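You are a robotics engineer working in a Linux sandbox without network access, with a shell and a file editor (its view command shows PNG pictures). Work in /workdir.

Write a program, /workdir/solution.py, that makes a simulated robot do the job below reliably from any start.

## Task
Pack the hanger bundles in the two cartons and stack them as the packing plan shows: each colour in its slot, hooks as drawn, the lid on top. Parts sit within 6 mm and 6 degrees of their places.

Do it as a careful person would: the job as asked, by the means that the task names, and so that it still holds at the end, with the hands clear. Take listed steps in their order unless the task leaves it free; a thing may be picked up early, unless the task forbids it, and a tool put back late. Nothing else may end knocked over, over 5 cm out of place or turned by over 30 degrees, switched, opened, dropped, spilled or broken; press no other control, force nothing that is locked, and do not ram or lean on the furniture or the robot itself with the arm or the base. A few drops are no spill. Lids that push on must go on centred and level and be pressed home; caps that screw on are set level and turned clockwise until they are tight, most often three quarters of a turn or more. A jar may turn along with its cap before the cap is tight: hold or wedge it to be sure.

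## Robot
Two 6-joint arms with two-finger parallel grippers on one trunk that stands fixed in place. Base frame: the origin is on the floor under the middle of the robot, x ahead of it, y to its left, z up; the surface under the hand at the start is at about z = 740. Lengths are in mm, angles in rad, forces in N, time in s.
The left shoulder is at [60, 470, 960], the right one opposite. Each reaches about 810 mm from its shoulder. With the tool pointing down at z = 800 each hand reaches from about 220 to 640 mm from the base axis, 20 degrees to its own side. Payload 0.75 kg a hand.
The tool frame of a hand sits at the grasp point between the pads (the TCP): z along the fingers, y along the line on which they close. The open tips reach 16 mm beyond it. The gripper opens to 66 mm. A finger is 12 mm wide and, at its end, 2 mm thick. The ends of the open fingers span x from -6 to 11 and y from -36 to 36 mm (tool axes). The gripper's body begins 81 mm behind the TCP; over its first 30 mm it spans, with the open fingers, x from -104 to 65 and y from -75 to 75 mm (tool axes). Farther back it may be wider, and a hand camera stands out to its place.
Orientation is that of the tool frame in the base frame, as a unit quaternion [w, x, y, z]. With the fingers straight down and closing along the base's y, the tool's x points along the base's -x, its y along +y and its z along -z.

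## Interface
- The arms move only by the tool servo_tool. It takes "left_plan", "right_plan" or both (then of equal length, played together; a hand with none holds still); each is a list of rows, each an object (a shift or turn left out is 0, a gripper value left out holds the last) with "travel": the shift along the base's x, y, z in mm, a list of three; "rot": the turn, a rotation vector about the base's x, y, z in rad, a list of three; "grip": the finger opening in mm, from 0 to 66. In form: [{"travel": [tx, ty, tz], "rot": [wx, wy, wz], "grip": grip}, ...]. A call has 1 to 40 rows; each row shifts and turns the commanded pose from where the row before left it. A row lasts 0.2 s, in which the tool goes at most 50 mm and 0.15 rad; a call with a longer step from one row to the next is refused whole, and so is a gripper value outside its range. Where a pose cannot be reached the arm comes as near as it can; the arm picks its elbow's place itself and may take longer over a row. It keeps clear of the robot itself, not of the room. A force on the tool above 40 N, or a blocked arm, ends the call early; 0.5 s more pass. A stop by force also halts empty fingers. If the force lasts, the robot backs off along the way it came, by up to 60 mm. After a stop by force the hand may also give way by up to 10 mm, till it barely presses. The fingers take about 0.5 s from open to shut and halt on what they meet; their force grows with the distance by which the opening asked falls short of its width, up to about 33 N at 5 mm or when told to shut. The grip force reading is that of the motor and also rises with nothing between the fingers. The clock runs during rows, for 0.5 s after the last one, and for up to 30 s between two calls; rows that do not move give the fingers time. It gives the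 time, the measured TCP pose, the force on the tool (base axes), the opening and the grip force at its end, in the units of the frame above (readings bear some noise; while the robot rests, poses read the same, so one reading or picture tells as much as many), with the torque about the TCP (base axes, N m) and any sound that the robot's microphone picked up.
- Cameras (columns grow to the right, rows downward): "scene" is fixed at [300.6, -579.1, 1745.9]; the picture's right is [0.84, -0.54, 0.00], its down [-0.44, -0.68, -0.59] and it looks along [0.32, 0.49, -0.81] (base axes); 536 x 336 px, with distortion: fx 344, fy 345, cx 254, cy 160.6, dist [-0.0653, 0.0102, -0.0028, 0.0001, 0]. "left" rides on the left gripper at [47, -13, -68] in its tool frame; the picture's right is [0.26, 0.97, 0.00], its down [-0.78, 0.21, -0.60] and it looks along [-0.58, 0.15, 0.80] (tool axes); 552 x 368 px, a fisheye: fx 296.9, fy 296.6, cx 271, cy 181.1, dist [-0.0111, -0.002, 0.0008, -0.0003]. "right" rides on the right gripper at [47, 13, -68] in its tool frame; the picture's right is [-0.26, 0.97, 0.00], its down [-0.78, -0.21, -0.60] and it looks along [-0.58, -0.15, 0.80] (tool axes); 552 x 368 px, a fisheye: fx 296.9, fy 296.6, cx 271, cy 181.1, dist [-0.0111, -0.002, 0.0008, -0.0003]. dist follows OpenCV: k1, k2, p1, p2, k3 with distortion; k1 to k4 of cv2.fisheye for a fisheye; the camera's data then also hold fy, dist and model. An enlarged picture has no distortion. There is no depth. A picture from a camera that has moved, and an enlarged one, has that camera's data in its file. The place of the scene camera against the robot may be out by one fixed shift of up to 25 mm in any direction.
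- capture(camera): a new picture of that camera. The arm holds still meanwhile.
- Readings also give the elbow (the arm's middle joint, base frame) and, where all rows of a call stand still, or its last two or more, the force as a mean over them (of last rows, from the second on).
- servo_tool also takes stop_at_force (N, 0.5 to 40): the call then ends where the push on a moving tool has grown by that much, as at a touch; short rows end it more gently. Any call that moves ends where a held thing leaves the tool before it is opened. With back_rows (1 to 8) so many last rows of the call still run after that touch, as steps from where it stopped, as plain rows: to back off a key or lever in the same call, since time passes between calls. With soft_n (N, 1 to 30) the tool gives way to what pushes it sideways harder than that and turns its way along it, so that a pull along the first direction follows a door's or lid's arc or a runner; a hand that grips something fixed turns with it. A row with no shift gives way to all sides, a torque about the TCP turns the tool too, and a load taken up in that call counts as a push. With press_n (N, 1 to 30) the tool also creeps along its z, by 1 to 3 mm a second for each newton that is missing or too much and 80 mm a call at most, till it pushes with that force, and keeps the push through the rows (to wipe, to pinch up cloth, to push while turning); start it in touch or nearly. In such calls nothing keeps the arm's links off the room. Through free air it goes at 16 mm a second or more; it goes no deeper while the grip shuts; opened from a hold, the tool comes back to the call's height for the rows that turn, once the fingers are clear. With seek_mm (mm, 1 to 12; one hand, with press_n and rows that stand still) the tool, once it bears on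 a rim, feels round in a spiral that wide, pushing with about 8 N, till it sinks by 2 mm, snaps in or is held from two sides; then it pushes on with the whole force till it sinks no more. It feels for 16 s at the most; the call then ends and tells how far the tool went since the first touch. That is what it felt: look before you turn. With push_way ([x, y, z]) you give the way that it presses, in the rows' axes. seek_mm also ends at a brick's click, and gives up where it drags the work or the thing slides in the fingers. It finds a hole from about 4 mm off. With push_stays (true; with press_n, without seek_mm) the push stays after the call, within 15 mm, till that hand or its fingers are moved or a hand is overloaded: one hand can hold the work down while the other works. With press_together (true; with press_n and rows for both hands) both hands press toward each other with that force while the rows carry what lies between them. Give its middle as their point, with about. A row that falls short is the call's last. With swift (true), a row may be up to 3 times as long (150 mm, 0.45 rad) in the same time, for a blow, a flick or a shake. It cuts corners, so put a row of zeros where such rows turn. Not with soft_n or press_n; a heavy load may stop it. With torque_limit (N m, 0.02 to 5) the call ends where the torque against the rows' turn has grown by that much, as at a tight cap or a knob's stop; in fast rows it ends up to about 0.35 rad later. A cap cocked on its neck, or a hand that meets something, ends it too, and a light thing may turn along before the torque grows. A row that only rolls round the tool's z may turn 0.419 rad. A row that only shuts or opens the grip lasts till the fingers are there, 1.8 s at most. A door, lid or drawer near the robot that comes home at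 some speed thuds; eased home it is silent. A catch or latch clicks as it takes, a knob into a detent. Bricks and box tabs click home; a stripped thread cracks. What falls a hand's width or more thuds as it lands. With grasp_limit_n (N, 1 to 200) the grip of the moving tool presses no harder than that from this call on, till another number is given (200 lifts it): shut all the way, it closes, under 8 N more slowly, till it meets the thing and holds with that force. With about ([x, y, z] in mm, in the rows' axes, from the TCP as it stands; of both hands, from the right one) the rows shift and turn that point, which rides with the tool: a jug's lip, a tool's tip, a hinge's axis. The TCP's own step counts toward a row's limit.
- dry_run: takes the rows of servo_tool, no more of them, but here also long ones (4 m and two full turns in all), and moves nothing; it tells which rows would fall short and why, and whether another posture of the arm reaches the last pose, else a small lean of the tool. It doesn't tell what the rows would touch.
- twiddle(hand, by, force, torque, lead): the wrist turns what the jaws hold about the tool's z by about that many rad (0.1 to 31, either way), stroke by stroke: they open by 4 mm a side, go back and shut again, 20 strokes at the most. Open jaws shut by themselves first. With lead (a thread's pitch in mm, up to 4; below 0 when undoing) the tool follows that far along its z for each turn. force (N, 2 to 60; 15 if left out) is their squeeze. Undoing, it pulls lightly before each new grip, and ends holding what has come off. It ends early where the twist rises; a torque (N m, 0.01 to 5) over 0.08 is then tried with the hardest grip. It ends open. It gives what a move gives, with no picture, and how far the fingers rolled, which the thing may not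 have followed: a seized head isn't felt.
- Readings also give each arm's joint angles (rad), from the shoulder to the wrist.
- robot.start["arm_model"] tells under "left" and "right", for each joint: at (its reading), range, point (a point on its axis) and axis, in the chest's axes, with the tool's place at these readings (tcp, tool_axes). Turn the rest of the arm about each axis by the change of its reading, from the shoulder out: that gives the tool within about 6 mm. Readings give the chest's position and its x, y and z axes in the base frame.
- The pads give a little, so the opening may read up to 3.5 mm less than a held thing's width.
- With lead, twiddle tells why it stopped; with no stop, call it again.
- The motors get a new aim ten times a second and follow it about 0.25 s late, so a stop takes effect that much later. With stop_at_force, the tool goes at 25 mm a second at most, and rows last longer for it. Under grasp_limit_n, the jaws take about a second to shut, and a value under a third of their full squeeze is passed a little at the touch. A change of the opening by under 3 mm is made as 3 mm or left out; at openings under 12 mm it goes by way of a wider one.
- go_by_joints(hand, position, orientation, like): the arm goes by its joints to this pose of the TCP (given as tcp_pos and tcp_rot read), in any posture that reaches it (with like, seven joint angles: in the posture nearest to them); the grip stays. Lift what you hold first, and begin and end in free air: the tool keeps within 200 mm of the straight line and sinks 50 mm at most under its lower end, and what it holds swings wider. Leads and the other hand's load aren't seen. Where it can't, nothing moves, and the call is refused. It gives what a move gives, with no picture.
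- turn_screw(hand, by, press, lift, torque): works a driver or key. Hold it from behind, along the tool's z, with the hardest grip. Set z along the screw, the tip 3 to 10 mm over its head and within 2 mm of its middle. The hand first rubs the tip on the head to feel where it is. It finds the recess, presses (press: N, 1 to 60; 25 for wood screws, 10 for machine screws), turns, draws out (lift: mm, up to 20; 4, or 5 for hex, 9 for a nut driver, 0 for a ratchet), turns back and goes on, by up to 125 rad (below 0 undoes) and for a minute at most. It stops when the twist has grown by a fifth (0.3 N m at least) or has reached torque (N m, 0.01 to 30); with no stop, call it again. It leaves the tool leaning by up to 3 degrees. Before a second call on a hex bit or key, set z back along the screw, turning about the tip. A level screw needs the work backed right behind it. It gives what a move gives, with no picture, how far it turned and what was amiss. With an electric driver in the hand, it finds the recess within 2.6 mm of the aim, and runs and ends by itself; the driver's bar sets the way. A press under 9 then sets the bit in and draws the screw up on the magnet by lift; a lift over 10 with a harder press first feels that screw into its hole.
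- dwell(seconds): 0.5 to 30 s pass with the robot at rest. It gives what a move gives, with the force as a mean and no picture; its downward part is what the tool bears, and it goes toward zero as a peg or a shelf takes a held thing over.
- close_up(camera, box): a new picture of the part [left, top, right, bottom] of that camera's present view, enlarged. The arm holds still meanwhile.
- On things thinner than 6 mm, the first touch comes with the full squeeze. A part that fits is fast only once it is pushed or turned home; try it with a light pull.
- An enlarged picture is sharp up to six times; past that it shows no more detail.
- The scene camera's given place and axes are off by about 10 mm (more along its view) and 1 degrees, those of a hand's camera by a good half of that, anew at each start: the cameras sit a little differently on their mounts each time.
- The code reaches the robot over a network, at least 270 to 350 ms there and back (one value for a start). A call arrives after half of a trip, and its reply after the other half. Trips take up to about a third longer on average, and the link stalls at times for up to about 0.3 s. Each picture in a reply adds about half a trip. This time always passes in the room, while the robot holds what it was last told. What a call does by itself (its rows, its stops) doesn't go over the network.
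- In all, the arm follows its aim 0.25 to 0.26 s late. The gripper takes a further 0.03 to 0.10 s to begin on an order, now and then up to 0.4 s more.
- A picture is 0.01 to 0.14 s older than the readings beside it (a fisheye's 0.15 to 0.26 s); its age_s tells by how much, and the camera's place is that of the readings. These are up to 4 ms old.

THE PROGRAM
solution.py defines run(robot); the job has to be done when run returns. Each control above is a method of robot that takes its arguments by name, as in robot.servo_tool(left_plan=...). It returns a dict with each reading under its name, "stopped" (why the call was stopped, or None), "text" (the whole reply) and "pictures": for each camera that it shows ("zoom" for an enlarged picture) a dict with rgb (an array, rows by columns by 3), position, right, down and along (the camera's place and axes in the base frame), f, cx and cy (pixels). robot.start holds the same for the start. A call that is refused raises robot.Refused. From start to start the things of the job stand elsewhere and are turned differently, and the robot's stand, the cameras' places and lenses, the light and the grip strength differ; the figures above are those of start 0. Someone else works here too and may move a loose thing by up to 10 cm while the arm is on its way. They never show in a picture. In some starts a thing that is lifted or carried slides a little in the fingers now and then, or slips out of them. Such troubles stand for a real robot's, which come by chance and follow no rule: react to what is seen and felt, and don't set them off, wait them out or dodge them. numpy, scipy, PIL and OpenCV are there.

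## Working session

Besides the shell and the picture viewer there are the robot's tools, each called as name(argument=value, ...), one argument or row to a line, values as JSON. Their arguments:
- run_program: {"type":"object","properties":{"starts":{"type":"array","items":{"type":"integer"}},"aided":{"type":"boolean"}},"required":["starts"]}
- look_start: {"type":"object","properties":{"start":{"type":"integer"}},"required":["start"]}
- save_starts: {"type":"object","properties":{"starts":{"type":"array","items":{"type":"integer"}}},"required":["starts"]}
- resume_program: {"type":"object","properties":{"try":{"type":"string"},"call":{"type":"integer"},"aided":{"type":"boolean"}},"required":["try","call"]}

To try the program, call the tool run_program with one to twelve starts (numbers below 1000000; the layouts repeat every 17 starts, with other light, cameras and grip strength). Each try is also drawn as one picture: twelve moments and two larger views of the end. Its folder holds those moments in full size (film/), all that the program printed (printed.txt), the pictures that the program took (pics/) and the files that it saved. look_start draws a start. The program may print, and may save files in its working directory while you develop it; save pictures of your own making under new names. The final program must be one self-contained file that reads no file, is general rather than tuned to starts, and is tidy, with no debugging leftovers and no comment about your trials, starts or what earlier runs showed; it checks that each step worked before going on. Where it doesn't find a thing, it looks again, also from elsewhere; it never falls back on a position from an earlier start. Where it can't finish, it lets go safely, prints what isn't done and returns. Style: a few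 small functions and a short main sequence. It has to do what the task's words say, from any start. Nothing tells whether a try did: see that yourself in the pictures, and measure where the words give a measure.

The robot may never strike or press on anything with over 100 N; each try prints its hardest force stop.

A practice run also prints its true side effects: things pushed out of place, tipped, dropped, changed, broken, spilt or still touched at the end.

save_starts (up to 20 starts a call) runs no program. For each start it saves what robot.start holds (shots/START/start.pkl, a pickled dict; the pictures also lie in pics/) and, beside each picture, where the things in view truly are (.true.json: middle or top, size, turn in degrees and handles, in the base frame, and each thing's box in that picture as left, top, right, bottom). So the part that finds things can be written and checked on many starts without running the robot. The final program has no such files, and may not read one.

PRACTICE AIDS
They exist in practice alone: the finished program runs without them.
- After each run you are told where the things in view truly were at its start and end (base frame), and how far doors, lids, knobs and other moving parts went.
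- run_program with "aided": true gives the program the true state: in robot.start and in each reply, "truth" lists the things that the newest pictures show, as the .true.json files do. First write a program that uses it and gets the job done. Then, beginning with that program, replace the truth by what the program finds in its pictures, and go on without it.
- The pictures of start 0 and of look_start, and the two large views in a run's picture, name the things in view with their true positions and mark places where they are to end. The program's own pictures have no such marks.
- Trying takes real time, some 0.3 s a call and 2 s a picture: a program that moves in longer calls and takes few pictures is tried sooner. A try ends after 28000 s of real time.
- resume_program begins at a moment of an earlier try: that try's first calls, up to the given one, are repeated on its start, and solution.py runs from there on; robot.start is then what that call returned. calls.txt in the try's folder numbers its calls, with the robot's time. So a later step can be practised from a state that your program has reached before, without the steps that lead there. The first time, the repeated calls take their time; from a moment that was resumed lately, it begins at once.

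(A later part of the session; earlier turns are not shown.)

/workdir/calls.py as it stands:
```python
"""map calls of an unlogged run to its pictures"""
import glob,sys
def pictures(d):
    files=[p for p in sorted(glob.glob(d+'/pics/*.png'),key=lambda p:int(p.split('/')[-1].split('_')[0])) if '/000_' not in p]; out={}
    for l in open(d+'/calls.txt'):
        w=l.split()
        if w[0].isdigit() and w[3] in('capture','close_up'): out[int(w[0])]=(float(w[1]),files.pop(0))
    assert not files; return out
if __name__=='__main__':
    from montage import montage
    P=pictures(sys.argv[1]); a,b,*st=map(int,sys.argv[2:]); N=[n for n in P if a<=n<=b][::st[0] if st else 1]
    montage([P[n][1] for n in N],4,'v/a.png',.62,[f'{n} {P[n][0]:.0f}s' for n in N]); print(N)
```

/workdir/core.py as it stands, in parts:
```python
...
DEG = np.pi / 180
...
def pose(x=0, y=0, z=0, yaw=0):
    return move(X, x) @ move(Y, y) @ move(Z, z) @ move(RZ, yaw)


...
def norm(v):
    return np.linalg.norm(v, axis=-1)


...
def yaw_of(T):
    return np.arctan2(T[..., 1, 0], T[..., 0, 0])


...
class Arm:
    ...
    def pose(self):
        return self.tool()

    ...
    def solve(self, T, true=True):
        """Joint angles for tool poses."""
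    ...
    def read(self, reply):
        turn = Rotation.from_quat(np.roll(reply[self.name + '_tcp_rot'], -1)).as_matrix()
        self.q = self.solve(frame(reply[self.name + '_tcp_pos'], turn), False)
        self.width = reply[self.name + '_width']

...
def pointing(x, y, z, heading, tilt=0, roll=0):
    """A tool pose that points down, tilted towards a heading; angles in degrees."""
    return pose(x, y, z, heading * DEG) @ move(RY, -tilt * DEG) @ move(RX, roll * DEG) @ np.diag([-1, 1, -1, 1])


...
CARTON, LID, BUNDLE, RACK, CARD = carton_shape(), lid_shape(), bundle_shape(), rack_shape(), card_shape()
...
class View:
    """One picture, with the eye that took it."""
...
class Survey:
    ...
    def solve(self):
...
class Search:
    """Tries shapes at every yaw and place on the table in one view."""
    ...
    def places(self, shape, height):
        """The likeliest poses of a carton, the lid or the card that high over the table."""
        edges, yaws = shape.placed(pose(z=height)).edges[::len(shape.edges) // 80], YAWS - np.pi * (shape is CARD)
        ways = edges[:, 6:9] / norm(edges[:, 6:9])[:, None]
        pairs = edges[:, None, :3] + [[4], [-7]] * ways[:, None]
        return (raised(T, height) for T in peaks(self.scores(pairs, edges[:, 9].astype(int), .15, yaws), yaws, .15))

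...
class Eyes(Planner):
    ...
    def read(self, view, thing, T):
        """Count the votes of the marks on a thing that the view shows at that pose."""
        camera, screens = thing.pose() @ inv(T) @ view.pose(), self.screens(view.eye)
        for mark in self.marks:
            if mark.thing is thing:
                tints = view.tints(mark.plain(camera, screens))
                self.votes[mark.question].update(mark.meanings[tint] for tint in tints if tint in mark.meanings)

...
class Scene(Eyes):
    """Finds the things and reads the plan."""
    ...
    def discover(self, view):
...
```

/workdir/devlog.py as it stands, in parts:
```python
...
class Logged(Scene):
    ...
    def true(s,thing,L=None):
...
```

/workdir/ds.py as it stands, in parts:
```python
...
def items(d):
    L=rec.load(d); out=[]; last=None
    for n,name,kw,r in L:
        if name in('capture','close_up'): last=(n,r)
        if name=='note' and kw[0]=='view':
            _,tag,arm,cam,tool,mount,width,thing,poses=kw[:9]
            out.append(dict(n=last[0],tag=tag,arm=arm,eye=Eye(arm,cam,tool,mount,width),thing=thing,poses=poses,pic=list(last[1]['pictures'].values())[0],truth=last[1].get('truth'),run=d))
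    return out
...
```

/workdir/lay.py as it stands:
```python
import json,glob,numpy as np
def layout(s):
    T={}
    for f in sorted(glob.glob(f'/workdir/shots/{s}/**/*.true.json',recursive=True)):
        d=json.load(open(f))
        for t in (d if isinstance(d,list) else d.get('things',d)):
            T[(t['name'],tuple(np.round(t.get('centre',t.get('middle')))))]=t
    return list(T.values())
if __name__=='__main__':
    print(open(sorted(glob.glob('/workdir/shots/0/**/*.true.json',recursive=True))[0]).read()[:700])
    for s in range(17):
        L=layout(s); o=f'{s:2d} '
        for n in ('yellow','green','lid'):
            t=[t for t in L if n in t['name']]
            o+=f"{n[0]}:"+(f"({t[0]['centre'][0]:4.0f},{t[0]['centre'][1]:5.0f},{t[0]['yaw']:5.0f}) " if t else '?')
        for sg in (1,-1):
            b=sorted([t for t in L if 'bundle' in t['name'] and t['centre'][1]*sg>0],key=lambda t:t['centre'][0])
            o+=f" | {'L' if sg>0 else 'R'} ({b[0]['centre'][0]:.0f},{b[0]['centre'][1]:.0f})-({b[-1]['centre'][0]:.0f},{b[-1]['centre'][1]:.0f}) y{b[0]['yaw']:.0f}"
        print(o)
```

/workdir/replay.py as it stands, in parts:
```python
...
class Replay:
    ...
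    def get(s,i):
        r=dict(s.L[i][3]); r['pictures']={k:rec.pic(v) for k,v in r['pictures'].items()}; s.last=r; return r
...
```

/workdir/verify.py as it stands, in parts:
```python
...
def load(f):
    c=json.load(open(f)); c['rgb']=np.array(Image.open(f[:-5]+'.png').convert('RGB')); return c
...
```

View /workdir/v/a.png

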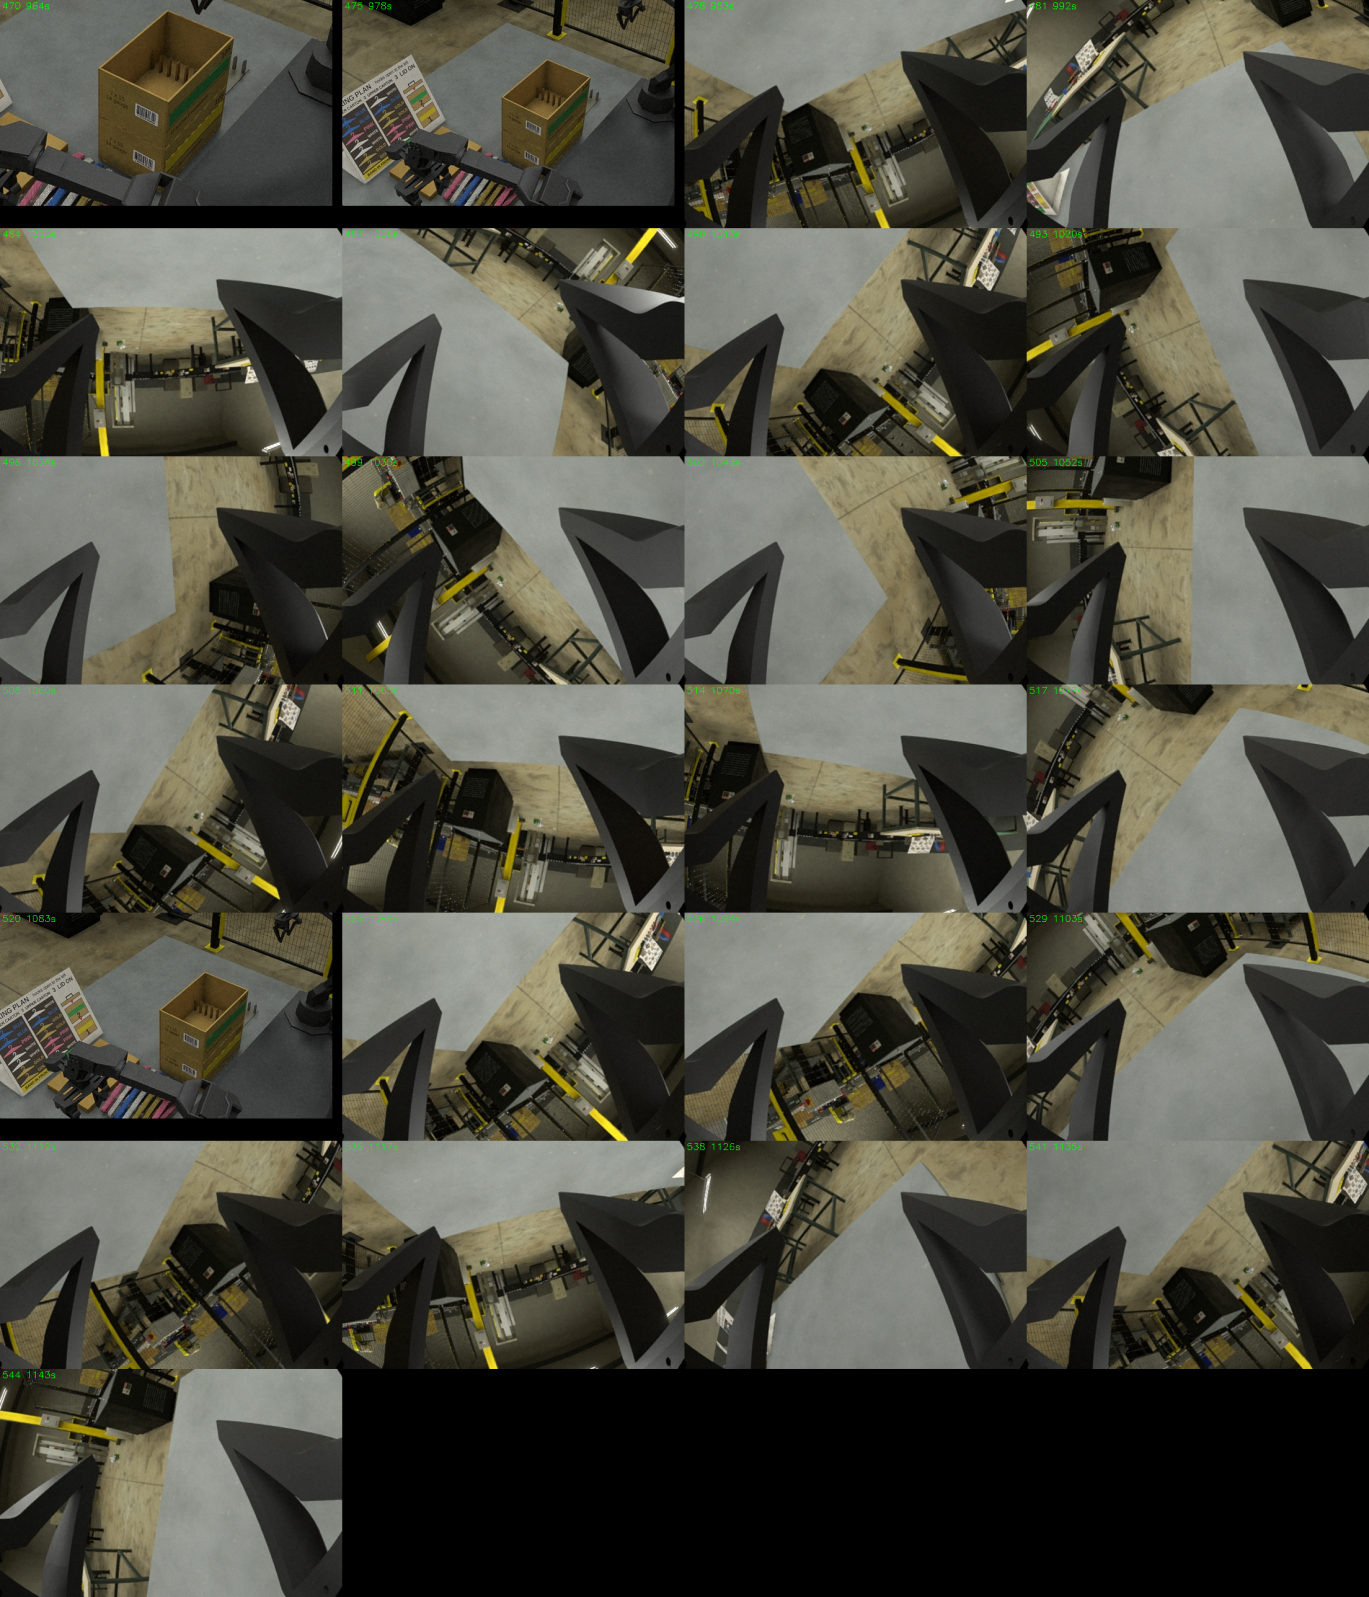

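```bash
cd /workdir && export OMP_NUM_THREADS=1 && ls runs/045_start158/pics | head -12 && python3 - <<'E'
import json, numpy as np
from calls import pictures
P=pictures('runs/045_start158')
print(open(P[478][1].replace('.png','.json')).read()[:700])
A=np.zeros((3,3));b=np.zeros(3)
for n,(t,p) in P.items():
    if n>477 and 'right' in p:
        c=json.load(open(p.replace('.png','.json')))
        o=np.array(c['position']); d=np.array(c['along'])*np.cos(.17)-np.array(c['down'])*np.sin(.17)
        M=np.eye(3)-np.outer(d,d); A+=M; b+=M@o
print(np.linalg.solve(A,b))
print([(n,p.split('/')[-1]) for n,(t,p) in P.items() if n<70])
E
python3 calls.py runs/045_start158 1 60 1
```

```text
000_left.json
000_left.png
000_right.json
000_right.png
000_scene.json
000_scene.png
004_zoom.json
004_zoom.png
005_zoom.json
005_zoom.png
008_left.json
008_left.png
{"position": [543.8, -502.0, 982.6], "right": [0.251, 0.8968, 0.3641], "down": [0.2658, -0.4256, 0.865], "along": [0.9307, -0.1203, -0.3453], "f": 296.9, "cx": 271.0, "cy": 181.1, "fy": 296.6, "dist": [-0.0111, -0.002, 0.0008, -0.0003], "model": "fisheye", "age_s": 0.192}
[ 974.15416565 -532.06338319  758.7865077 ]
[(3, '004_zoom.png'), (4, '005_zoom.png'), (6, '008_left.png'), (7, '009_zoom.png'), (9, '012_left.png'), (10, '013_zoom.png'), (12, '016_left.png'), (13, '017_zoom.png'), (15, '020_left.png'), (16, '021_zoom.png'), (18, '024_left.png'), (19, '025_zoom.png'), (21, '028_left.png'), (22, '029_zoom.png'), (24, '032_left.png'), (25, '033_zoom.png'), (27, '036_left.png'), (28, '037_zoom.png'), (30, '040_left.png'), (31, '041_zoom.png'), (33, '044_left.png'), (34, '045_zoom.png'), (36, '048_left.png'), (37, '049_zoom.png'), (39, '052_left.png'), (40, '053_zoom.png'), (42, '056_left.png'), (43, '057_zoom.png'), (45, '060_left.png'),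 (46, '061_zoom.png'), (49, '065_right.png'), (50, '066_zoom.png'), (52, '069_right.png'), (53, '070_zoom.png'), (55, '073_right.png'), (56, '074_zoom.png'), (58, '077_right.png'), (59, '078_zoom.png'), (61, '080_right.png'), (62, '081_zoom.png'), (64, '084_right.png'), (65, '085_zoom.png'), (67, '088_right.png'), (68, '089_zoom.png')]
[3, 4, 6, 7, 9, 10, 12, 13, 15, 16, 18, 19, 21, 22, 24, 25, 27, 28, 30, 31, 33, 34, 36, 37, 39, 40, 42, 43, 45, 46, 49, 50, 52, 53, 55, 56, 58, 59]
```

```bash
cd /workdir && cat src/30_shapes.py | sed -n 1,140p; ls *.py
```

```text
# -------------------------------------------------------------------- shapes

TABLE, TURNS = 740, (0, np.pi)
ORANGE, WARM, LIGHT, BLUE, PINK, YELLOW, GOLD, WHITE, OWN = range(9)  # picture channels
COLOURS = {'blue': BLUE, 'pink': PINK, 'gold': GOLD, 'white': WHITE}
TINTS = {'blue': (.43, .06, -.2), 'pink': (-.24, .33, -.05), 'gold': (-.41, -.16, .34), 'white': (-.07, -.05, .06),
         'yellow': (-.68, -.31, .65), 'green': (.06, -.72, .32)}  # in the channels BLUE, PINK and YELLOW
CARTON_HIGH, NESTED, LID_SEAT = 152, 144, 130  # heights over a carton's foot
FLOOR, TOOTH_TIPS, SLOT_PITCH = 13, 66, 24.4
RACK_FLOOR, RACK_TIPS, RACK_PITCH = 4, 52, 29
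RACK_SLOTS = pose(0, np.arange(-3, 4) * RACK_PITCH, RACK_FLOOR)
CARD_LEAN = move(RX, -30 * DEG)
FINGER = np.array([  # z, least x, most x, inner y, outer y of a shut finger
    (16, -1.5, 8.35, 0, 2), (-20, -14.4, 15.7, 3.6, 17.6), (-34, -21, 23, 3.6, 24),
    (-50, -23, 25, 3.6, 29), (-81, -22, 22, 3.6, 29)])


def edge(a, b, inward, channel, bloom=.35, step=6, trim=3, radius=0):
    """Points on a straight edge: place, direction, the side that is higher in a channel, bloom in px, radius."""
    a, b = np.array(a, float), np.array(b, float)
    along = (b - a) / norm(b - a)
    points = np.linspace(a + trim * along, b - trim * along, max(2, int(norm(b - a) / step)))
    return np.c_[points, np.tile([*along, *inward, channel, bloom, radius], (len(points), 1))]


def outline(half, wide, z, inward, channel, *style):
    """The four edges of a level rectangle; inward gives (towards the middle, up)."""
    edges = []
    for s in (-1, 1):
        edges.append(edge((-half, s * wide, z), (half, s * wide, z), (0, -s * inward[0], inward[1]), channel, *style))
        edges.append(edge((s * half, -wide, z), (s * half, wide, z), (-s * inward[0], 0, inward[1]), channel, *style))
    return edges


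def pointing(x, y, z, heading, tilt=0, roll=0):
    """A tool pose that points down, tilted towards a heading; angles in degrees."""
    return pose(x, y, z, heading * DEG) @ move(RY, -tilt * DEG) @ move(RX, roll * DEG) @ np.diag([-1, 1, -1, 1])


def pinch(x, y, z, heading, tilt, depth, roll=0):
    """The tool pose at which the fingertips are that deep beyond a point."""
    return pointing(x, y, z, heading, tilt, roll) @ pose(-3.4, 0, depth - 16)


class Shape:
    """Edges to look for in pictures, boxes that hide them, and a hull to keep clear of."""

    def __init__(self, edges, boxes=(), hull=(), colours=-1, trust=.62):
        self.trust = trust  # the share of the edges that a view must show
        self.edges, self.boxes, self.hull = np.vstack(edges), np.reshape(boxes, (-1, 4, 4)), np.reshape(hull, (-1, 4, 4))
        self.colours = np.broadcast_to(colours, len(self.boxes))

    def placed(self, T, colour=LIGHT):
        """The shape in a parent frame, with its own colour known."""
        edges = self.edges.copy()
        edges[:, :9] = (edges[:, :9].reshape(-1, 3) @ T[:3, :3].T).reshape(-1, 9)
        edges[:, :3] += T[:3, 3]
        edges[edges[:, 9] == OWN, 9] = colour
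        return Shape([edges], T @ self.boxes, T @ self.hull, np.where(self.colours == OWN, colour, self.colours))

    def held_by(self, grasps, thick, openings, back, feet, give, droop):
        """Add (tool pose, effort) pairs, the width when held, the openings on the way in, at the end of it and
        to let go, the run-up, the points that must go in first, and how it gives (tool axes) and droops in the grip."""
        self.grasps, self.effort = (np.array(column) for column in zip(*grasps))
        self.squared, self.thick, self.back, self.give = self.grasps, thick, move(Z, -back), give
        self.wide, self.snug, self.loose = openings
        self.points, self.feet = surface(self.hull, 26), grid(*[(-half, half) for half in feet], 0)
        self.points[self.points[:, 2] < 1, 2] = -droop
        return self


def joined(shapes):
    return Shape([s.edges for s in shapes], np.vstack([s.boxes for s in shapes]), (), np.hstack([s.colours for s in shapes]))


def carton_shape():
    a, b, h, wall = 137.5, 90.65, CARTON_HIGH, 2.8
    edges = outline(a, b, h, (1, 0), ORANGE, .9) + outline(a - wall, b - wall, h, (-1, 0), ORANGE, .8)
    edges += outline(a, b, 7.5, (0, 1), WARM)
    edges += [edge((s * a, t * b, 7.5), (s * a, t * b, h), (-s, -t, 0), WARM, step=10) for s in (-1, 1) for t in (-1, 1)]
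    boxes = [box((-a, a), (s * b, s * (b - wall)), (7.5, h)) for s in (-1, 1)]
    boxes += [box((s * a, s * (a - wall)), (-b, b), (7.5, h)) for s in (-1, 1)]
    grasps = [(pose(yaw=side * np.pi / 2) @ pinch(along, out - 1, h, heading, tilt, 32), (tilt / 35) ** 2 + abs(along) / 35)
              for side, (half, out) in enumerate([(a, b), (b, a)] * 2) for along in (0, half - 48, 48 - half)
              for heading in (0, 180) for tilt in (0, 18, 32, 45, 55)]
    shape = Shape(edges, boxes + [box((-a, a), (-b, b), (7.5, FLOOR))], box((-139, 139), (-92, 92), (0, h)), WARM)
    return shape.held_by(grasps, 4.3, (30, 30, 26), 65, (a, b), spread(2, .8, 2.5, 2, 2.5, .8), 18)


def lid_shape():
    a, b, h = 145, 98, 25.3
    boxes = [box((-a, a), (-b, b), (0, h)), box((-50, 50), (-7, 7), (h, 50))]
    rolls = (0, 10, -10, 18, -18, 25, -25)
    grasps = [(pinch(0, 0, 50, heading, tilt, 16, roll), (tilt / 40) ** 2 + (roll / 12) ** 2)
              for heading in (0, 180) for tilt in (0, 20, 35, 47) for roll in rolls]
    edges = outline(a, b, h, (1, 0), ORANGE, .1, 4)
    shadow = box((-a, a), (-b, b), (-30, 0))
    shape = Shape(edges, boxes + [shadow], boxes)
    shape.held_by(grasps, 14, (36, 36, 33), 50, (a, b), spread(2, 1, 2.5, 7, 2.5, 1), 10)
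    shape.squared = shape.grasps[::len(rolls)].repeat(len(rolls), 0)  # the handle may square up with the pads
    return shape


def bundle_shape():
    half = [(0, 74), (12.7, 65.4), (120.5, 23.3), (126, 15.8), (124.5, 8), (117, 4.2)]
    loop = half + [(-x, z) for x, z in half[::-1]] + [(0, 84.5)]
    hook = [(18.7 * np.cos(a), 106.2 + 18.7 * np.sin(a)) for a in np.linspace(195, -15, 8) * DEG]
    edges, boxes = [], []
    for line in (loop, hook):
        for (x0, z0), (x1, z1) in zip(line, line[1:]):
            T, length = pose(x0, 0, z0) @ move(RY, np.arctan2(z0 - z1, x1 - x0)), np.hypot(x1 - x0, z1 - z0)
            wires = [edge((0, 5.7 * s + .6 * t, t), (length, 5.7 * s + .6 * t, t), (0, -s, -t), OWN, 0, 6, 2, 2.2)
                     for s in (-1, 1) for t in (-1, 1)]
            edges.append(Shape(wires).placed(T, OWN).edges)
            boxes.append(T @ box((-.5, length + .5), (-7.9, 7.9), (-3.2, 3.2)))
    for x, z, radius, way in ((0, 106.2, 22, 1), (0, 106.2, 22, -1), (116.8, 14.7, 12.5, -1), (-116.8, 14.7, 12.5, 1)):
        edges.append(edge((x, -8, z), (x, 8, z), (way, 0, 0), OWN, 0, 3, 1.2, radius))
    hull = [box((-130, 130), (-8.5, 8.5), (0, 66)), box((-26, 26), (-8.5, 8.5), (66, 127))]
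    grasps = [(pinch(0, 0, 105, heading, tilt, 2), (tilt / 35) ** 2 + (tilt / 48) ** 8)
              for heading in (0, 180) for tilt in (0, 10, 20, 28, 35, 41, 46, 51, 56, 61)]
    shape = Shape(edges, boxes, hull, OWN, .35)
    return shape.held_by(grasps, 14.5, (27, 20, 22), 60, (78, 0), spread(2.5, .4, 3.5, 3, 5, .8), 0)


def rack_shape():
    rows = (np.arange(8) - 3.5) * RACK_PITCH
    teeth = [box((x - 6, x + 6), (y - 2, y + 2), (0, RACK_TIPS)) for x in (-78, 78) for y in rows]
    return Shape([np.zeros((0, 12))], teeth, box((-92, 92), (-112, 112), (0, RACK_TIPS)), trust=.33)


def card_shape():
    def rectangle(left, right, low, high, s):
        return [edge((x, 0, low), (x, 0, high), (t * s, 0, 0), WHITE, 0, 9) for x, t in ((left, 1), (right, -1))] + [
            edge((left, 0, z), (right, 0, z), (0, 0, t * s), WHITE, 0, 9) for z, t in ((low, 1), (high, -1))]

    edges = rectangle(-211, 211, 0, 303, 1) + rectangle(-202, -62.5, 10, 249, -1) + rectangle(-53.5, 86, 10, 249, -1)
    edges += rectangle(103, 196, 32, 98, -1) + rectangle(103, 196, 110, 176, -1)
    sheet = Shape(edges, box((-211, 211), (0, 2), (0, 303)), box((-215, 215), (-2, 110), (0, 305)))
base_dev.py
build.py
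calls.py
core.py
core26.py
dbg.py
dev.py
devlog.py
ds.py
e1.py
e10.py
e11.py
e2.py
e3.py
e4.py
e5.py
e6.py
e7.py
e8.py
e9.py
final_a.py
final_b.py
final_c.py
final_d.py
fit0.py
hb.py
hw.py
lay.py
montage.py
offline.py
ov.py
probe.py
rec.py
replay.py
show.py
solution.py
sub.py
t1.py
t10.py
t100.py
t101.py
t102.py
t103.py
t11.py
t12.py
t13.py
t14.py
t15.py
t16.py
t17.py
t18.py
t19.py
t2.py
t20.py
t21.py
t22.py
t23.py
t24.py
t25.py
t26.py
t27.py
t28.py
t29.py
t3.py
t30.py
t31.py
t32.py
t33.py
t34.py
t35.py
t36.py
t37.py
t38.py
t39.py
t4.py
t40.py
t41.py
t42.py
t43.py
t44.py
t45.py
t46.py
t47.py
t48.py
t49.py
t5.py
t50.py
t51.py
t52.py
t53.py
t54.py
t55.py
t56.py
t57.py
t58.py
t59.py
t6.py
t60.py
t61.py
t62.py
t63.py
t64.py
t65.py
t66.py
t67.py
t68.py
t69.py
t7.py
t70.py
t71.py
t72.py
t73.py
t74.py
t75.py
t76.py
t77.py
t78.py
t79.py
t8.py
t80.py
t81.py
t82.py
t83.py
t84.py
t85.py
t86.py
t87.py
t88.py
t89.py
t9.py
t90.py
t91.py
t92.py
t93.py
t94.py
t95.py
t96.py
t97.py
t98.py
t99.py
verify.py
verify2.py
```

View /workdir/v/a.png

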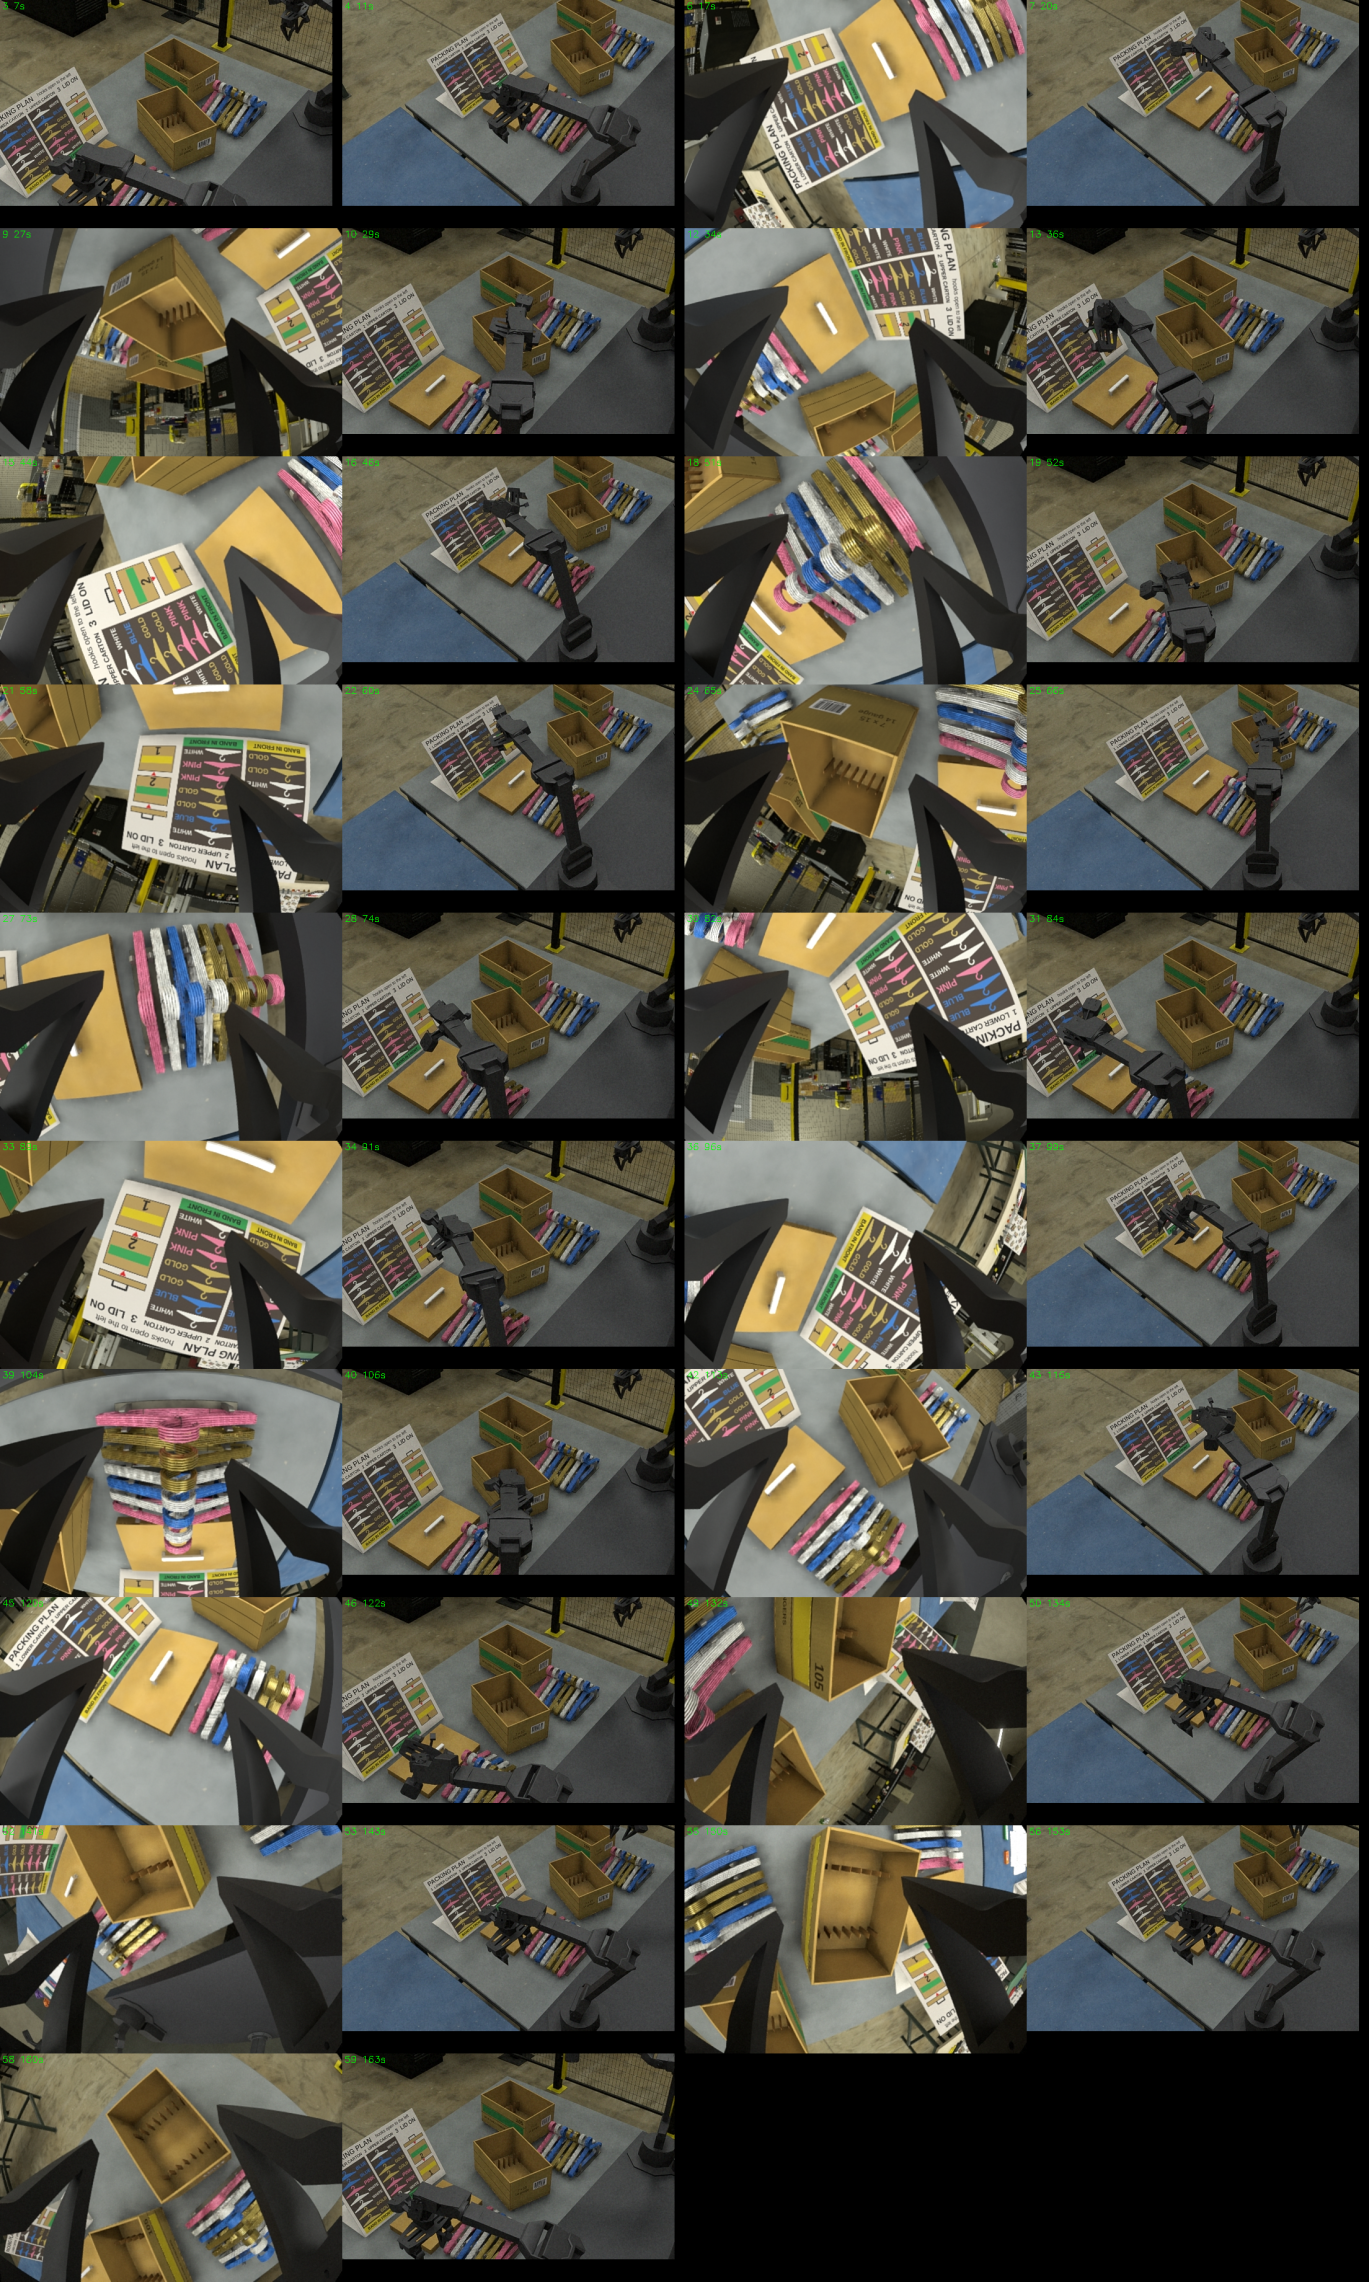

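```bash
cd /workdir && cat offline.py replay.py | head -120; ls shots | wc -l; python3 - <<'E'
import glob,json,collections,numpy as np
R=collections.defaultdict(list)
for f in glob.glob('shots/*/**/*scene*.true.json',recursive=True):
    d=json.load(open(f))
    T=d if isinstance(d,list) else d.get('things',d)
    if not R: print(T[0] if isinstance(T,list) else list(T.items())[0])
    for t in T:
        R[t.get('name')].append((t.get('middle') or t.get('top')))
for k,v in R.items():
    v=np.array(v); print(k,len(v),v.min(0),v.max(0), np.hypot(v[:,0],v[:,1]).max().round())
E
```

```text
from core import *
import pickle,sys,time
from lay import layout
def tpose(t): return pose(t['centre'][0],t['centre'][1],t['centre'][2]-t['size'][2]/2,t['yaw']*DEG)
def xyz(T): return np.r_[T[:3,3],Rotation.from_matrix(T[:3,:3]).as_euler('ZYX',degrees=True)]
np.set_printoptions(precision=1,suppress=True,linewidth=190)
class N: rows=calls=moves=0; thick=0
def follow(s,path,speed=42,grip=None,rest=0): N.rows+=len(s.paced(np.vstack([s.q,path]),speed)); N.calls+=1; s.q=np.array(path[-1])
def grip(s,w): N.calls+=2; s.width=w or N.thick
Arm.follow=follow; Arm.grip=grip
class Off(Scene):
    def measure(s,*a): pass
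    def explore(s): pass
    def confirm(s,*a): pass
    def take_stock(s):
        L=s.L; J=lambda T:T@pose(*RANDOM.normal(0,s.jit,2),0,RANDOM.normal(0,s.jit/200))
        g=lambda n:tpose([t for t in L if n in t['name']][0]); s.missing=[]; s.marks=[]
        for t,n in zip(s.cartons+[s.lid],('yellow','green','lid')): t.base=Place(J(g(n)),RESTING); t.name=n
        s.card.base=Place(pose(*g('lid')[:3,3])@pose(140,20,0,-np.pi/2),RESTING)
        for sg,rack in zip((1,-1),s.racks):
            b=sorted([t for t in L if 'bundle' in t['name'] and t['centre'][1]*sg>0],key=lambda t:t['centre'][0])
            c=np.array([t['centre'] for t in b]); idx=[0,1,2,3,4,5,6] if len(b)==7 else [0,2,3,4,5,6] if norm(c[1]-c[0])>40 else [0,1,2,3,4,6]
            k=np.polyfit(np.array(idx)-3,c[:,:2],1); rack.base=Place(J(pose(*k[1],740,np.arctan2(k[0,1],k[0,0])-np.pi/2)),RESTING)
            for i in range(7)[::-1 if '-r' in sys.argv else 1]:
                t=b[idx.index(i)] if i in idx else dict(name='white hanger bundle',yaw=-90); c=t['name'].split()[0]
                s.stock.append(Thing(c+f" {'LR'[sg<0]}{i}",BUNDLE,rack,RACK_SLOTS[i]@move(RZ,np.pi*(t['yaw']>0)),c))
        corners=surface(s.hulls()[len(FIXED):],400)[:,:2]; s.table=np.array([corners.min(0),corners.max(0)])
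        return [['blue','blue','pink','white','white','gold','gold'],['white','blue','gold','gold','pink','pink','white']]
    def first_move(s,thing,goals,stops):
        t=time.time(); found=Scene.first_move(s,thing,goals,stops)
        if not found: return print('   no way',thing.name)
        arm,g,sts=found; st=sts[1]; w=st.poses(); N.thick=thing.shape.thick; N.moves+=1
        if V>1 or V and thing.shape is not BUNDLE: print(f"   {thing.name}: {arm.name} tilt {np.degrees(np.arccos(-g[2,2])):.0f} roll {np.arcsin(g[2,1])/DEG:.0f} at {g[:2,3].round()} -> {'GOAL' if st in goals else 'stop'} {xyz(w[0])[:4].round()} aside {st.aside:.0f} up {sts[0].ways[2][2,3]:.0f},{w[2][2,3]-w[0][2,3]:.0f} ({time.time()-t:.1f}s)")
        return arm,g,sts
class P(Packer):
    def steady(s,*a): return True
    def release(s,*a): N.thick=0; Packer.release(s,*a)
    def stand(s,c,spot):
        Packer.stand(s,c,spot)
        if DRIFT: c.base=Place(pose(*DRIFT)@c.pose(),RESTING); s.spot=None
DRIFT=[float(v) for a in sys.argv if a[:2]=='-d' for v in a[2:].split(',')]; V=sys.argv.count('-v'); Off.jit=sum(float(a[2:]) for a in sys.argv if a[:2]=='-j')
if __name__=='__main__':
  for k in [int(a) for a in sys.argv[1:] if a[0]!='-'] or range(17):
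    class R: start=pickle.load(open(f'shots/{k}/start.pkl','rb'))
    s=Off(R); s.L=layout(k); t=time.time(); N.rows=N.calls=N.moves=0
    try: do_job(s,P(s),[0]*4); print(k,f'ok {time.time()-t:.0f}s rows {N.rows} calls {N.calls} moves {N.moves}',flush=True)
    except Trouble as e: print(k,'FAILED',e,flush=True)
import rec,numpy as np
class End(Exception): pass
class Replay:
    class Refused(Exception): pass
    def __init__(s,d,stop=10**9):
        s.L=[x for x in rec.load(d) if x[1]!='note']; s.n=0; s.start=s.get(0); s.stop=stop
    def get(s,i):
        r=dict(s.L[i][3]); r['pictures']={k:rec.pic(v) for k,v in r['pictures'].items()}; s.last=r; return r
    def __getattr__(s,name):
        def call(**kw):
            s.n+=1
            if s.n>=min(len(s.L),s.stop): raise End
            assert s.L[s.n][1]==name,(s.n,name,s.L[s.n][1]); return s.get(s.n)
        return call
17
{'name': 'yellow banded carton', 'centre': [456.0, 11.0, 816.0], 'size': [278.0, 184.0, 152.0], 'yaw': -171.0, 'tilt': 0, 'foot_top_z': [740.0, 892.0], 'box': [179, 108, 271, 208]}Traceback (most recent call last):
  File "<stdin>", line 10, in <module>
    return umr_minimum(a, axis, None, out, keepdims, initial, where)
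TypeError: '<=' not supported between instances of 'NoneType' and 'NoneType'
```

```bash
cd /workdir && export OMP_NUM_THREADS=1 && sed -n 140,200p src/30_shapes.py; cat rec.py | head -40; cat core.py | head -5; cat > t104.py <<'E'
import json,pickle,sys,numpy as np
from PIL import Image
from calls import pictures
import solution as S
from solution import *
from scipy.spatial.transform import Rotation
np.set_printoptions(precision=1,suppress=True,linewidth=190)
def xyz(T): return np.r_[T[:3,3],yaw_of(T)/DEG]
def pic(p):
    c=json.load(open(p.replace('.png','.json'))); c['rgb']=np.array(Image.open(p).convert('RGB')); return c
d=sys.argv[1]; P=pictures(d)
class R: start=pickle.load(open('shots/5/start.pkl','rb'))
R.start['pictures']['scene']=pic(d+'/pics/000_scene.png')
s=Scene(R)
for a in s.arms: a.q=a.solve(pointing(270,540*a.side,1100,0))
for n,(t,p) in P.items():
    if n>int(sys.argv[2]): break
    if 'zoom' not in p: continue
    v=View(pic(p),s.camera); s.discover(v)
    print(n,'missing',[t.name for t in s.missing],[ (t.name,xyz(t.pose())) for t in (s.lid,s.card) if t not in s.missing])
    if s.lid in s.missing:
        for T in list(Search(v).places(LID,0))[:3]:
            print('    cand',xyz(T),[(o.name,round(norm((T-o.pose())[:2,3]))) for o in s.things if norm((T-o.pose())[:2,3])<170])
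E
python3 t104.py runs/045_start158 25
```

```text
    sheet = Shape(edges, box((-211, 211), (0, 2), (0, 303)), box((-215, 215), (-2, 110), (0, 305)))
    return sheet.placed(CARD_LEAN)


def fingers_shape(width):
    edges = []
    for s in (-1, 1):
        (z0, lo0, hi0, in0, out0), (z1, lo1, hi1, in1, out1) = FINGER[:2] + np.array([0, 0, 0, 1, 1]) * width / 2
        edges.append(edge((hi0, s * out0, z0), (hi1, s * out1, z1), (1, s, 0), LIGHT, 0, 2))
        edges.append(edge((lo0, s * in0, z0), (lo1, s * in1, z1), (-1, -s, 0), LIGHT, 0, 2))
        edges.append(edge((lo0, s * in0, z0), (hi0, s * in0, z0), (0, -s, 1), LIGHT, 0, 1, 1.5))
    return Shape(edges)


def finger_corners(width, s):
    return np.array([[(x, s * (y + width / 2), z) for x in (lo, hi) for y in (inner, outer)]
                     for z, lo, hi, inner, outer in FINGER])


CARTON, LID, BUNDLE, RACK, CARD = carton_shape(), lid_shape(), bundle_shape(), rack_shape(), card_shape()
"""dev only: record / replay the robot"""
import pickle,copy,glob,numpy as np,cv2,time
def strip(r):
    r=dict(r); r['pictures']={k:{a:b for a,b in v.items() if a!='rgb'} for k,v in r.get('pictures',{}).items()}; r.pop('text',None); return r
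class Recorder:
    def __init__(s,robot):
        s.r=robot; s.start=robot.start; s.Refused=robot.Refused; s.f=open('rec.pkl','wb'); s.n=0; s.last=robot.start; s.clock=0; s.put('start',{},robot.start)
    def put(s,name,kw,r):
        x=strip(r)
        if r.get('stopped') or 'sound' in r.get('text','').lower() or 'heard' in r.get('text','').lower(): x['text']=r.get('text')
        pickle.dump((s.n,name,kw,x),s.f); s.f.flush()
    def note(s,*a): pickle.dump((s.n,'note',a,None),s.f); s.f.flush()
    def __getattr__(s,name):
        def call(**kw):
            s.n+=1
            r=getattr(s.r,name)(**kw); s.put(name,kw,r); s.last=r; s.clock=r.get('clock',s.clock); return r
        return call
def load(d):
    f=open(d+'/rec.pkl','rb'); out=[]
    while True:
        try: out.append(pickle.load(f))
        except EOFError: return out
def fill(d,n,r):
    r=dict(r); r['pictures']={k:dict(v,rgb=cv2.imread(f'{d}/pics/{n:03d}_{k}.png')[...,::-1].copy()) for k,v in r['pictures'].items()}; return r
def load(d,pictures=True):
    f=open(d+'/rec.pkl','rb'); out=[]
    while True:
        try: out.append(pickle.load(f))
        except Exception: break
    files=[p for p in sorted(glob.glob(d+'/pics/*.png'),key=lambda p:int(p.split('/')[-1].split('_')[0])) if '/000_' not in p]
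    for n,name,kw,r in out:
        for k,v in (r or {}).get('pictures',{}).items():
            v['file']=f'{d}/pics/000_{k}.png' if name=='start' else files.pop(0)
            assert v['file'].endswith(k+'.png'),(v['file'],k)
    return out
def pic(v): return dict(v,rgb=cv2.imread(v['file'])[...,::-1].copy())
"""Pack the hanger bundles into two cartons, stack the cartons and put the lid on."""
from collections import Counter, defaultdict
from contextlib import suppress
from itertools import islice

3 missing ['lid', 'rack', 'rack'] [('packing plan', array([696.8, 257.1, 740. , -90. ]))]
    cand [395. -95. 740.  70.] [('carton', 63)]
    cand [ 505. -140.  740.   65.] [('carton', 85)]
    cand [980.  90. 740.  90.] []
4 missing ['lid', 'rack', 'rack'] [('packing plan', array([697.8, 256.7, 740. , -90. ]))]
    cand [ 505. -140.  740.   65.] [('carton', 85)]
    cand [795. 335. 740.  95.] [('packing plan', 125)]
    cand [330. 490. 740.   0.] []
7 missing ['lid', 'rack', 'rack'] [('packing plan', array([698.2, 256.5, 740. , -90.1]))]
    cand [565. 245. 740.  90.] [('packing plan', 134)]
    cand [800. 330. 740. 100.] [('packing plan', 126)]
    cand [675. 250. 740.  90.] [('packing plan', 24)]
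10 missing ['lid', 'rack', 'rack'] [('packing plan', array([698.1, 256.6, 740. , -90.1]))]
    cand [565. 240. 740.  90.] [('packing plan', 134)]
    cand [535. 240. 740. 100.] [('packing plan', 164)]
    cand [675. 245. 740.  90.] [('packing plan', 26)]
13 missing ['lid', 'rack', 'rack'] [('packing plan', array([698.1, 256.6, 740. , -90.1]))]
    cand [565. 245. 740.  90.] [('packing plan', 134)]
    cand [560. 270. 740.  95.] [('packing plan', 139)]
    cand [535. 235. 740. 100.] [('packing plan', 165)]
16 missing ['lid', 'rack', 'rack'] [('packing plan', array([698.3, 256.5, 740. , -90.1]))]
    cand [565. 250. 740.  90.] [('packing plan', 133)]
    cand [800. 330. 740. 100.] [('packing plan', 125)]
    cand [815. 270. 740.  95.] [('packing plan', 117)]
19 missing ['lid', 'rack', 'rack'] [('packing plan', array([698.3, 256.6, 740. , -90.1]))]
    cand [565. 240. 740.  90.] [('packing plan', 134)]
    cand [560. 265. 740.  95.] [('packing plan', 139)]
    cand [675. 245. 740.  90.] [('packing plan', 26)]
22 missing ['lid', 'rack', 'rack'] [('packing plan', array([698.4, 256.6, 740. , -90.1]))]
    cand [560. 250. 740.  90.] [('packing plan', 139)]
    cand [800. 330. 740. 100.] [('packing plan', 125)]
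    cand [330. 490. 740.   0.] []
25 missing ['lid', 'rack', 'rack'] [('packing plan', array([698.6, 256.5, 740. , -90.1]))]
    cand [565. 240. 740.  90.] [('packing plan', 135)]
    cand [535. 240. 740. 100.] [('packing plan', 164)]
    cand [800. 330. 740. 100.] [('packing plan', 125)]
```

```bash
cd /workdir && export OMP_NUM_THREADS=1 && grep -n "class Thing" -A32 src/60_planning.py; grep -n "misses" src/*.py | cut -c1-150; cat runs/045_start172/printed.txt; wc -l runs/045_start172/calls.txt; python3 - <<'E'
from lay import layout
import numpy as np
for k in range(17):
    L=layout(k); print(k,[ (t['name'][:10],t['centre'][:2],t['yaw']) for t in L if 'lid' in t['name']])
E
```

```text
16:class Thing:
17-    """Something that rides on a base: a place of its own, an arm or another thing."""
18-
19-    def __init__(self, name, shape, base=None, offset=np.eye(4), colour=None):
20-        self.name, self.shape, self.base, self.offset, self.colour = name, shape, base, offset, colour
21-        self.misses, self.fallen = 0, False
22-
23-    def pose(self):
24-        return self.base.pose() @ self.offset
25-
26-    def centre(self):
27-        return (self.pose() @ self.shape.hull[0])[:3, 3]
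28-
29-    def model(self, T=np.eye(4)):
30-        return self.shape.placed(T, COLOURS.get(self.colour, LIGHT))
31-
32-    def rest_on(self, base, T):
33-        self.base, self.offset = base, inv(base.pose()) @ T
34-
35-    def rides(self, *others):
36-        return self in others or isinstance(self.base, Thing) and self.base.rides(*others)
37-
38-
39-class Station:
40-    """Where a thing rests on a base, how far above that it is let go and is just clear, and where it comes in."""
41-
42-    def __init__(self, base, rest=np.eye(4), drop=0, hover=12, aside=0):
43-        self.base, self.rest, self.aside = base, rest, aside
44-        self.ways = raised(rest, [drop, hover, hover]) @ move(Y, [0, 0, aside])
45-
46-    def poses(self):
47-        return self.base.pose() @ self.ways
48-
src/50_survey.py:87:        misses, slopes = log(np.array(back) @ inv(cameras) @ T), -adjoint(inv(T)) @ twists
src/50_survey.py:88:        for place, miss, moves, weight, pull in zip(places, misses, slopes, weights, pulls):
src/60_planning.py:21:        self.misses, self.fallen = 0, False
src/70_scene.py:90:            thing.misses += len(fit.edges) > 80 and fit.share < .6 * thing.shape.trust
src/70_scene.py:95:        thing.misses = 0
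src/70_scene.py:123:            thing.misses = 0
src/70_scene.py:134:                if max(vague.values()) < 1 or any(thing.misses >= LOST for thing in things):
src/70_scene.py:142:            if thing.misses >= LOST or vague[thing] > 1.6:
src/70_scene.py:143:                thing.misses = LOST
src/70_scene.py:229:            if thing.misses >= LOST:
src/70_scene.py:262:                bundle.base, bundle.offset, bundle.misses = slot.base, slot.rest, 0
src/70_scene.py:273:        bundle.misses = LOST
src/80_job.py:184:                    thing.misses, thing.fallen = LOST, thing.shape is not BUNDLE
the lid is not seen where it should be: trying again
the lid is not in the hand: trying again
the lid is not seen where it should be: trying again
the lid is not seen where it should be: trying again
717 runs/045_start172/calls.txt
0 [('carton lid', [690.0, 390.0], -90.0)]
1 [('carton lid', [646.0, 253.0], -95.0)]
2 [('carton lid', [589.0, 387.0], -91.0)]
3 [('carton lid', [604.0, 307.0], -96.0)]
4 [('carton lid', [703.0, 407.0], -82.0)]
5 [('carton lid', [586.0, 222.0], -87.0)]
6 [('carton lid', [705.0, 433.0], -91.0)]
7 [('carton lid', [597.0, 217.0], -91.0)]
8 [('carton lid', [599.0, 335.0], -79.0)]
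9 [('carton lid', [694.0, 310.0], -91.0)]
10 [('carton lid', [574.0, 460.0], -89.0)]
11 [('carton lid', [632.0, 383.0], -90.0)]
12 [('carton lid', [606.0, 447.0], -84.0)]
13 [('carton lid', [641.0, 287.0], -90.0)]
14 [('carton lid', [648.0, 386.0], -88.0)]
15 [('carton lid', [597.0, 305.0], -91.0)]
16 [('carton lid', [640.0, 412.0], -88.0)]
```

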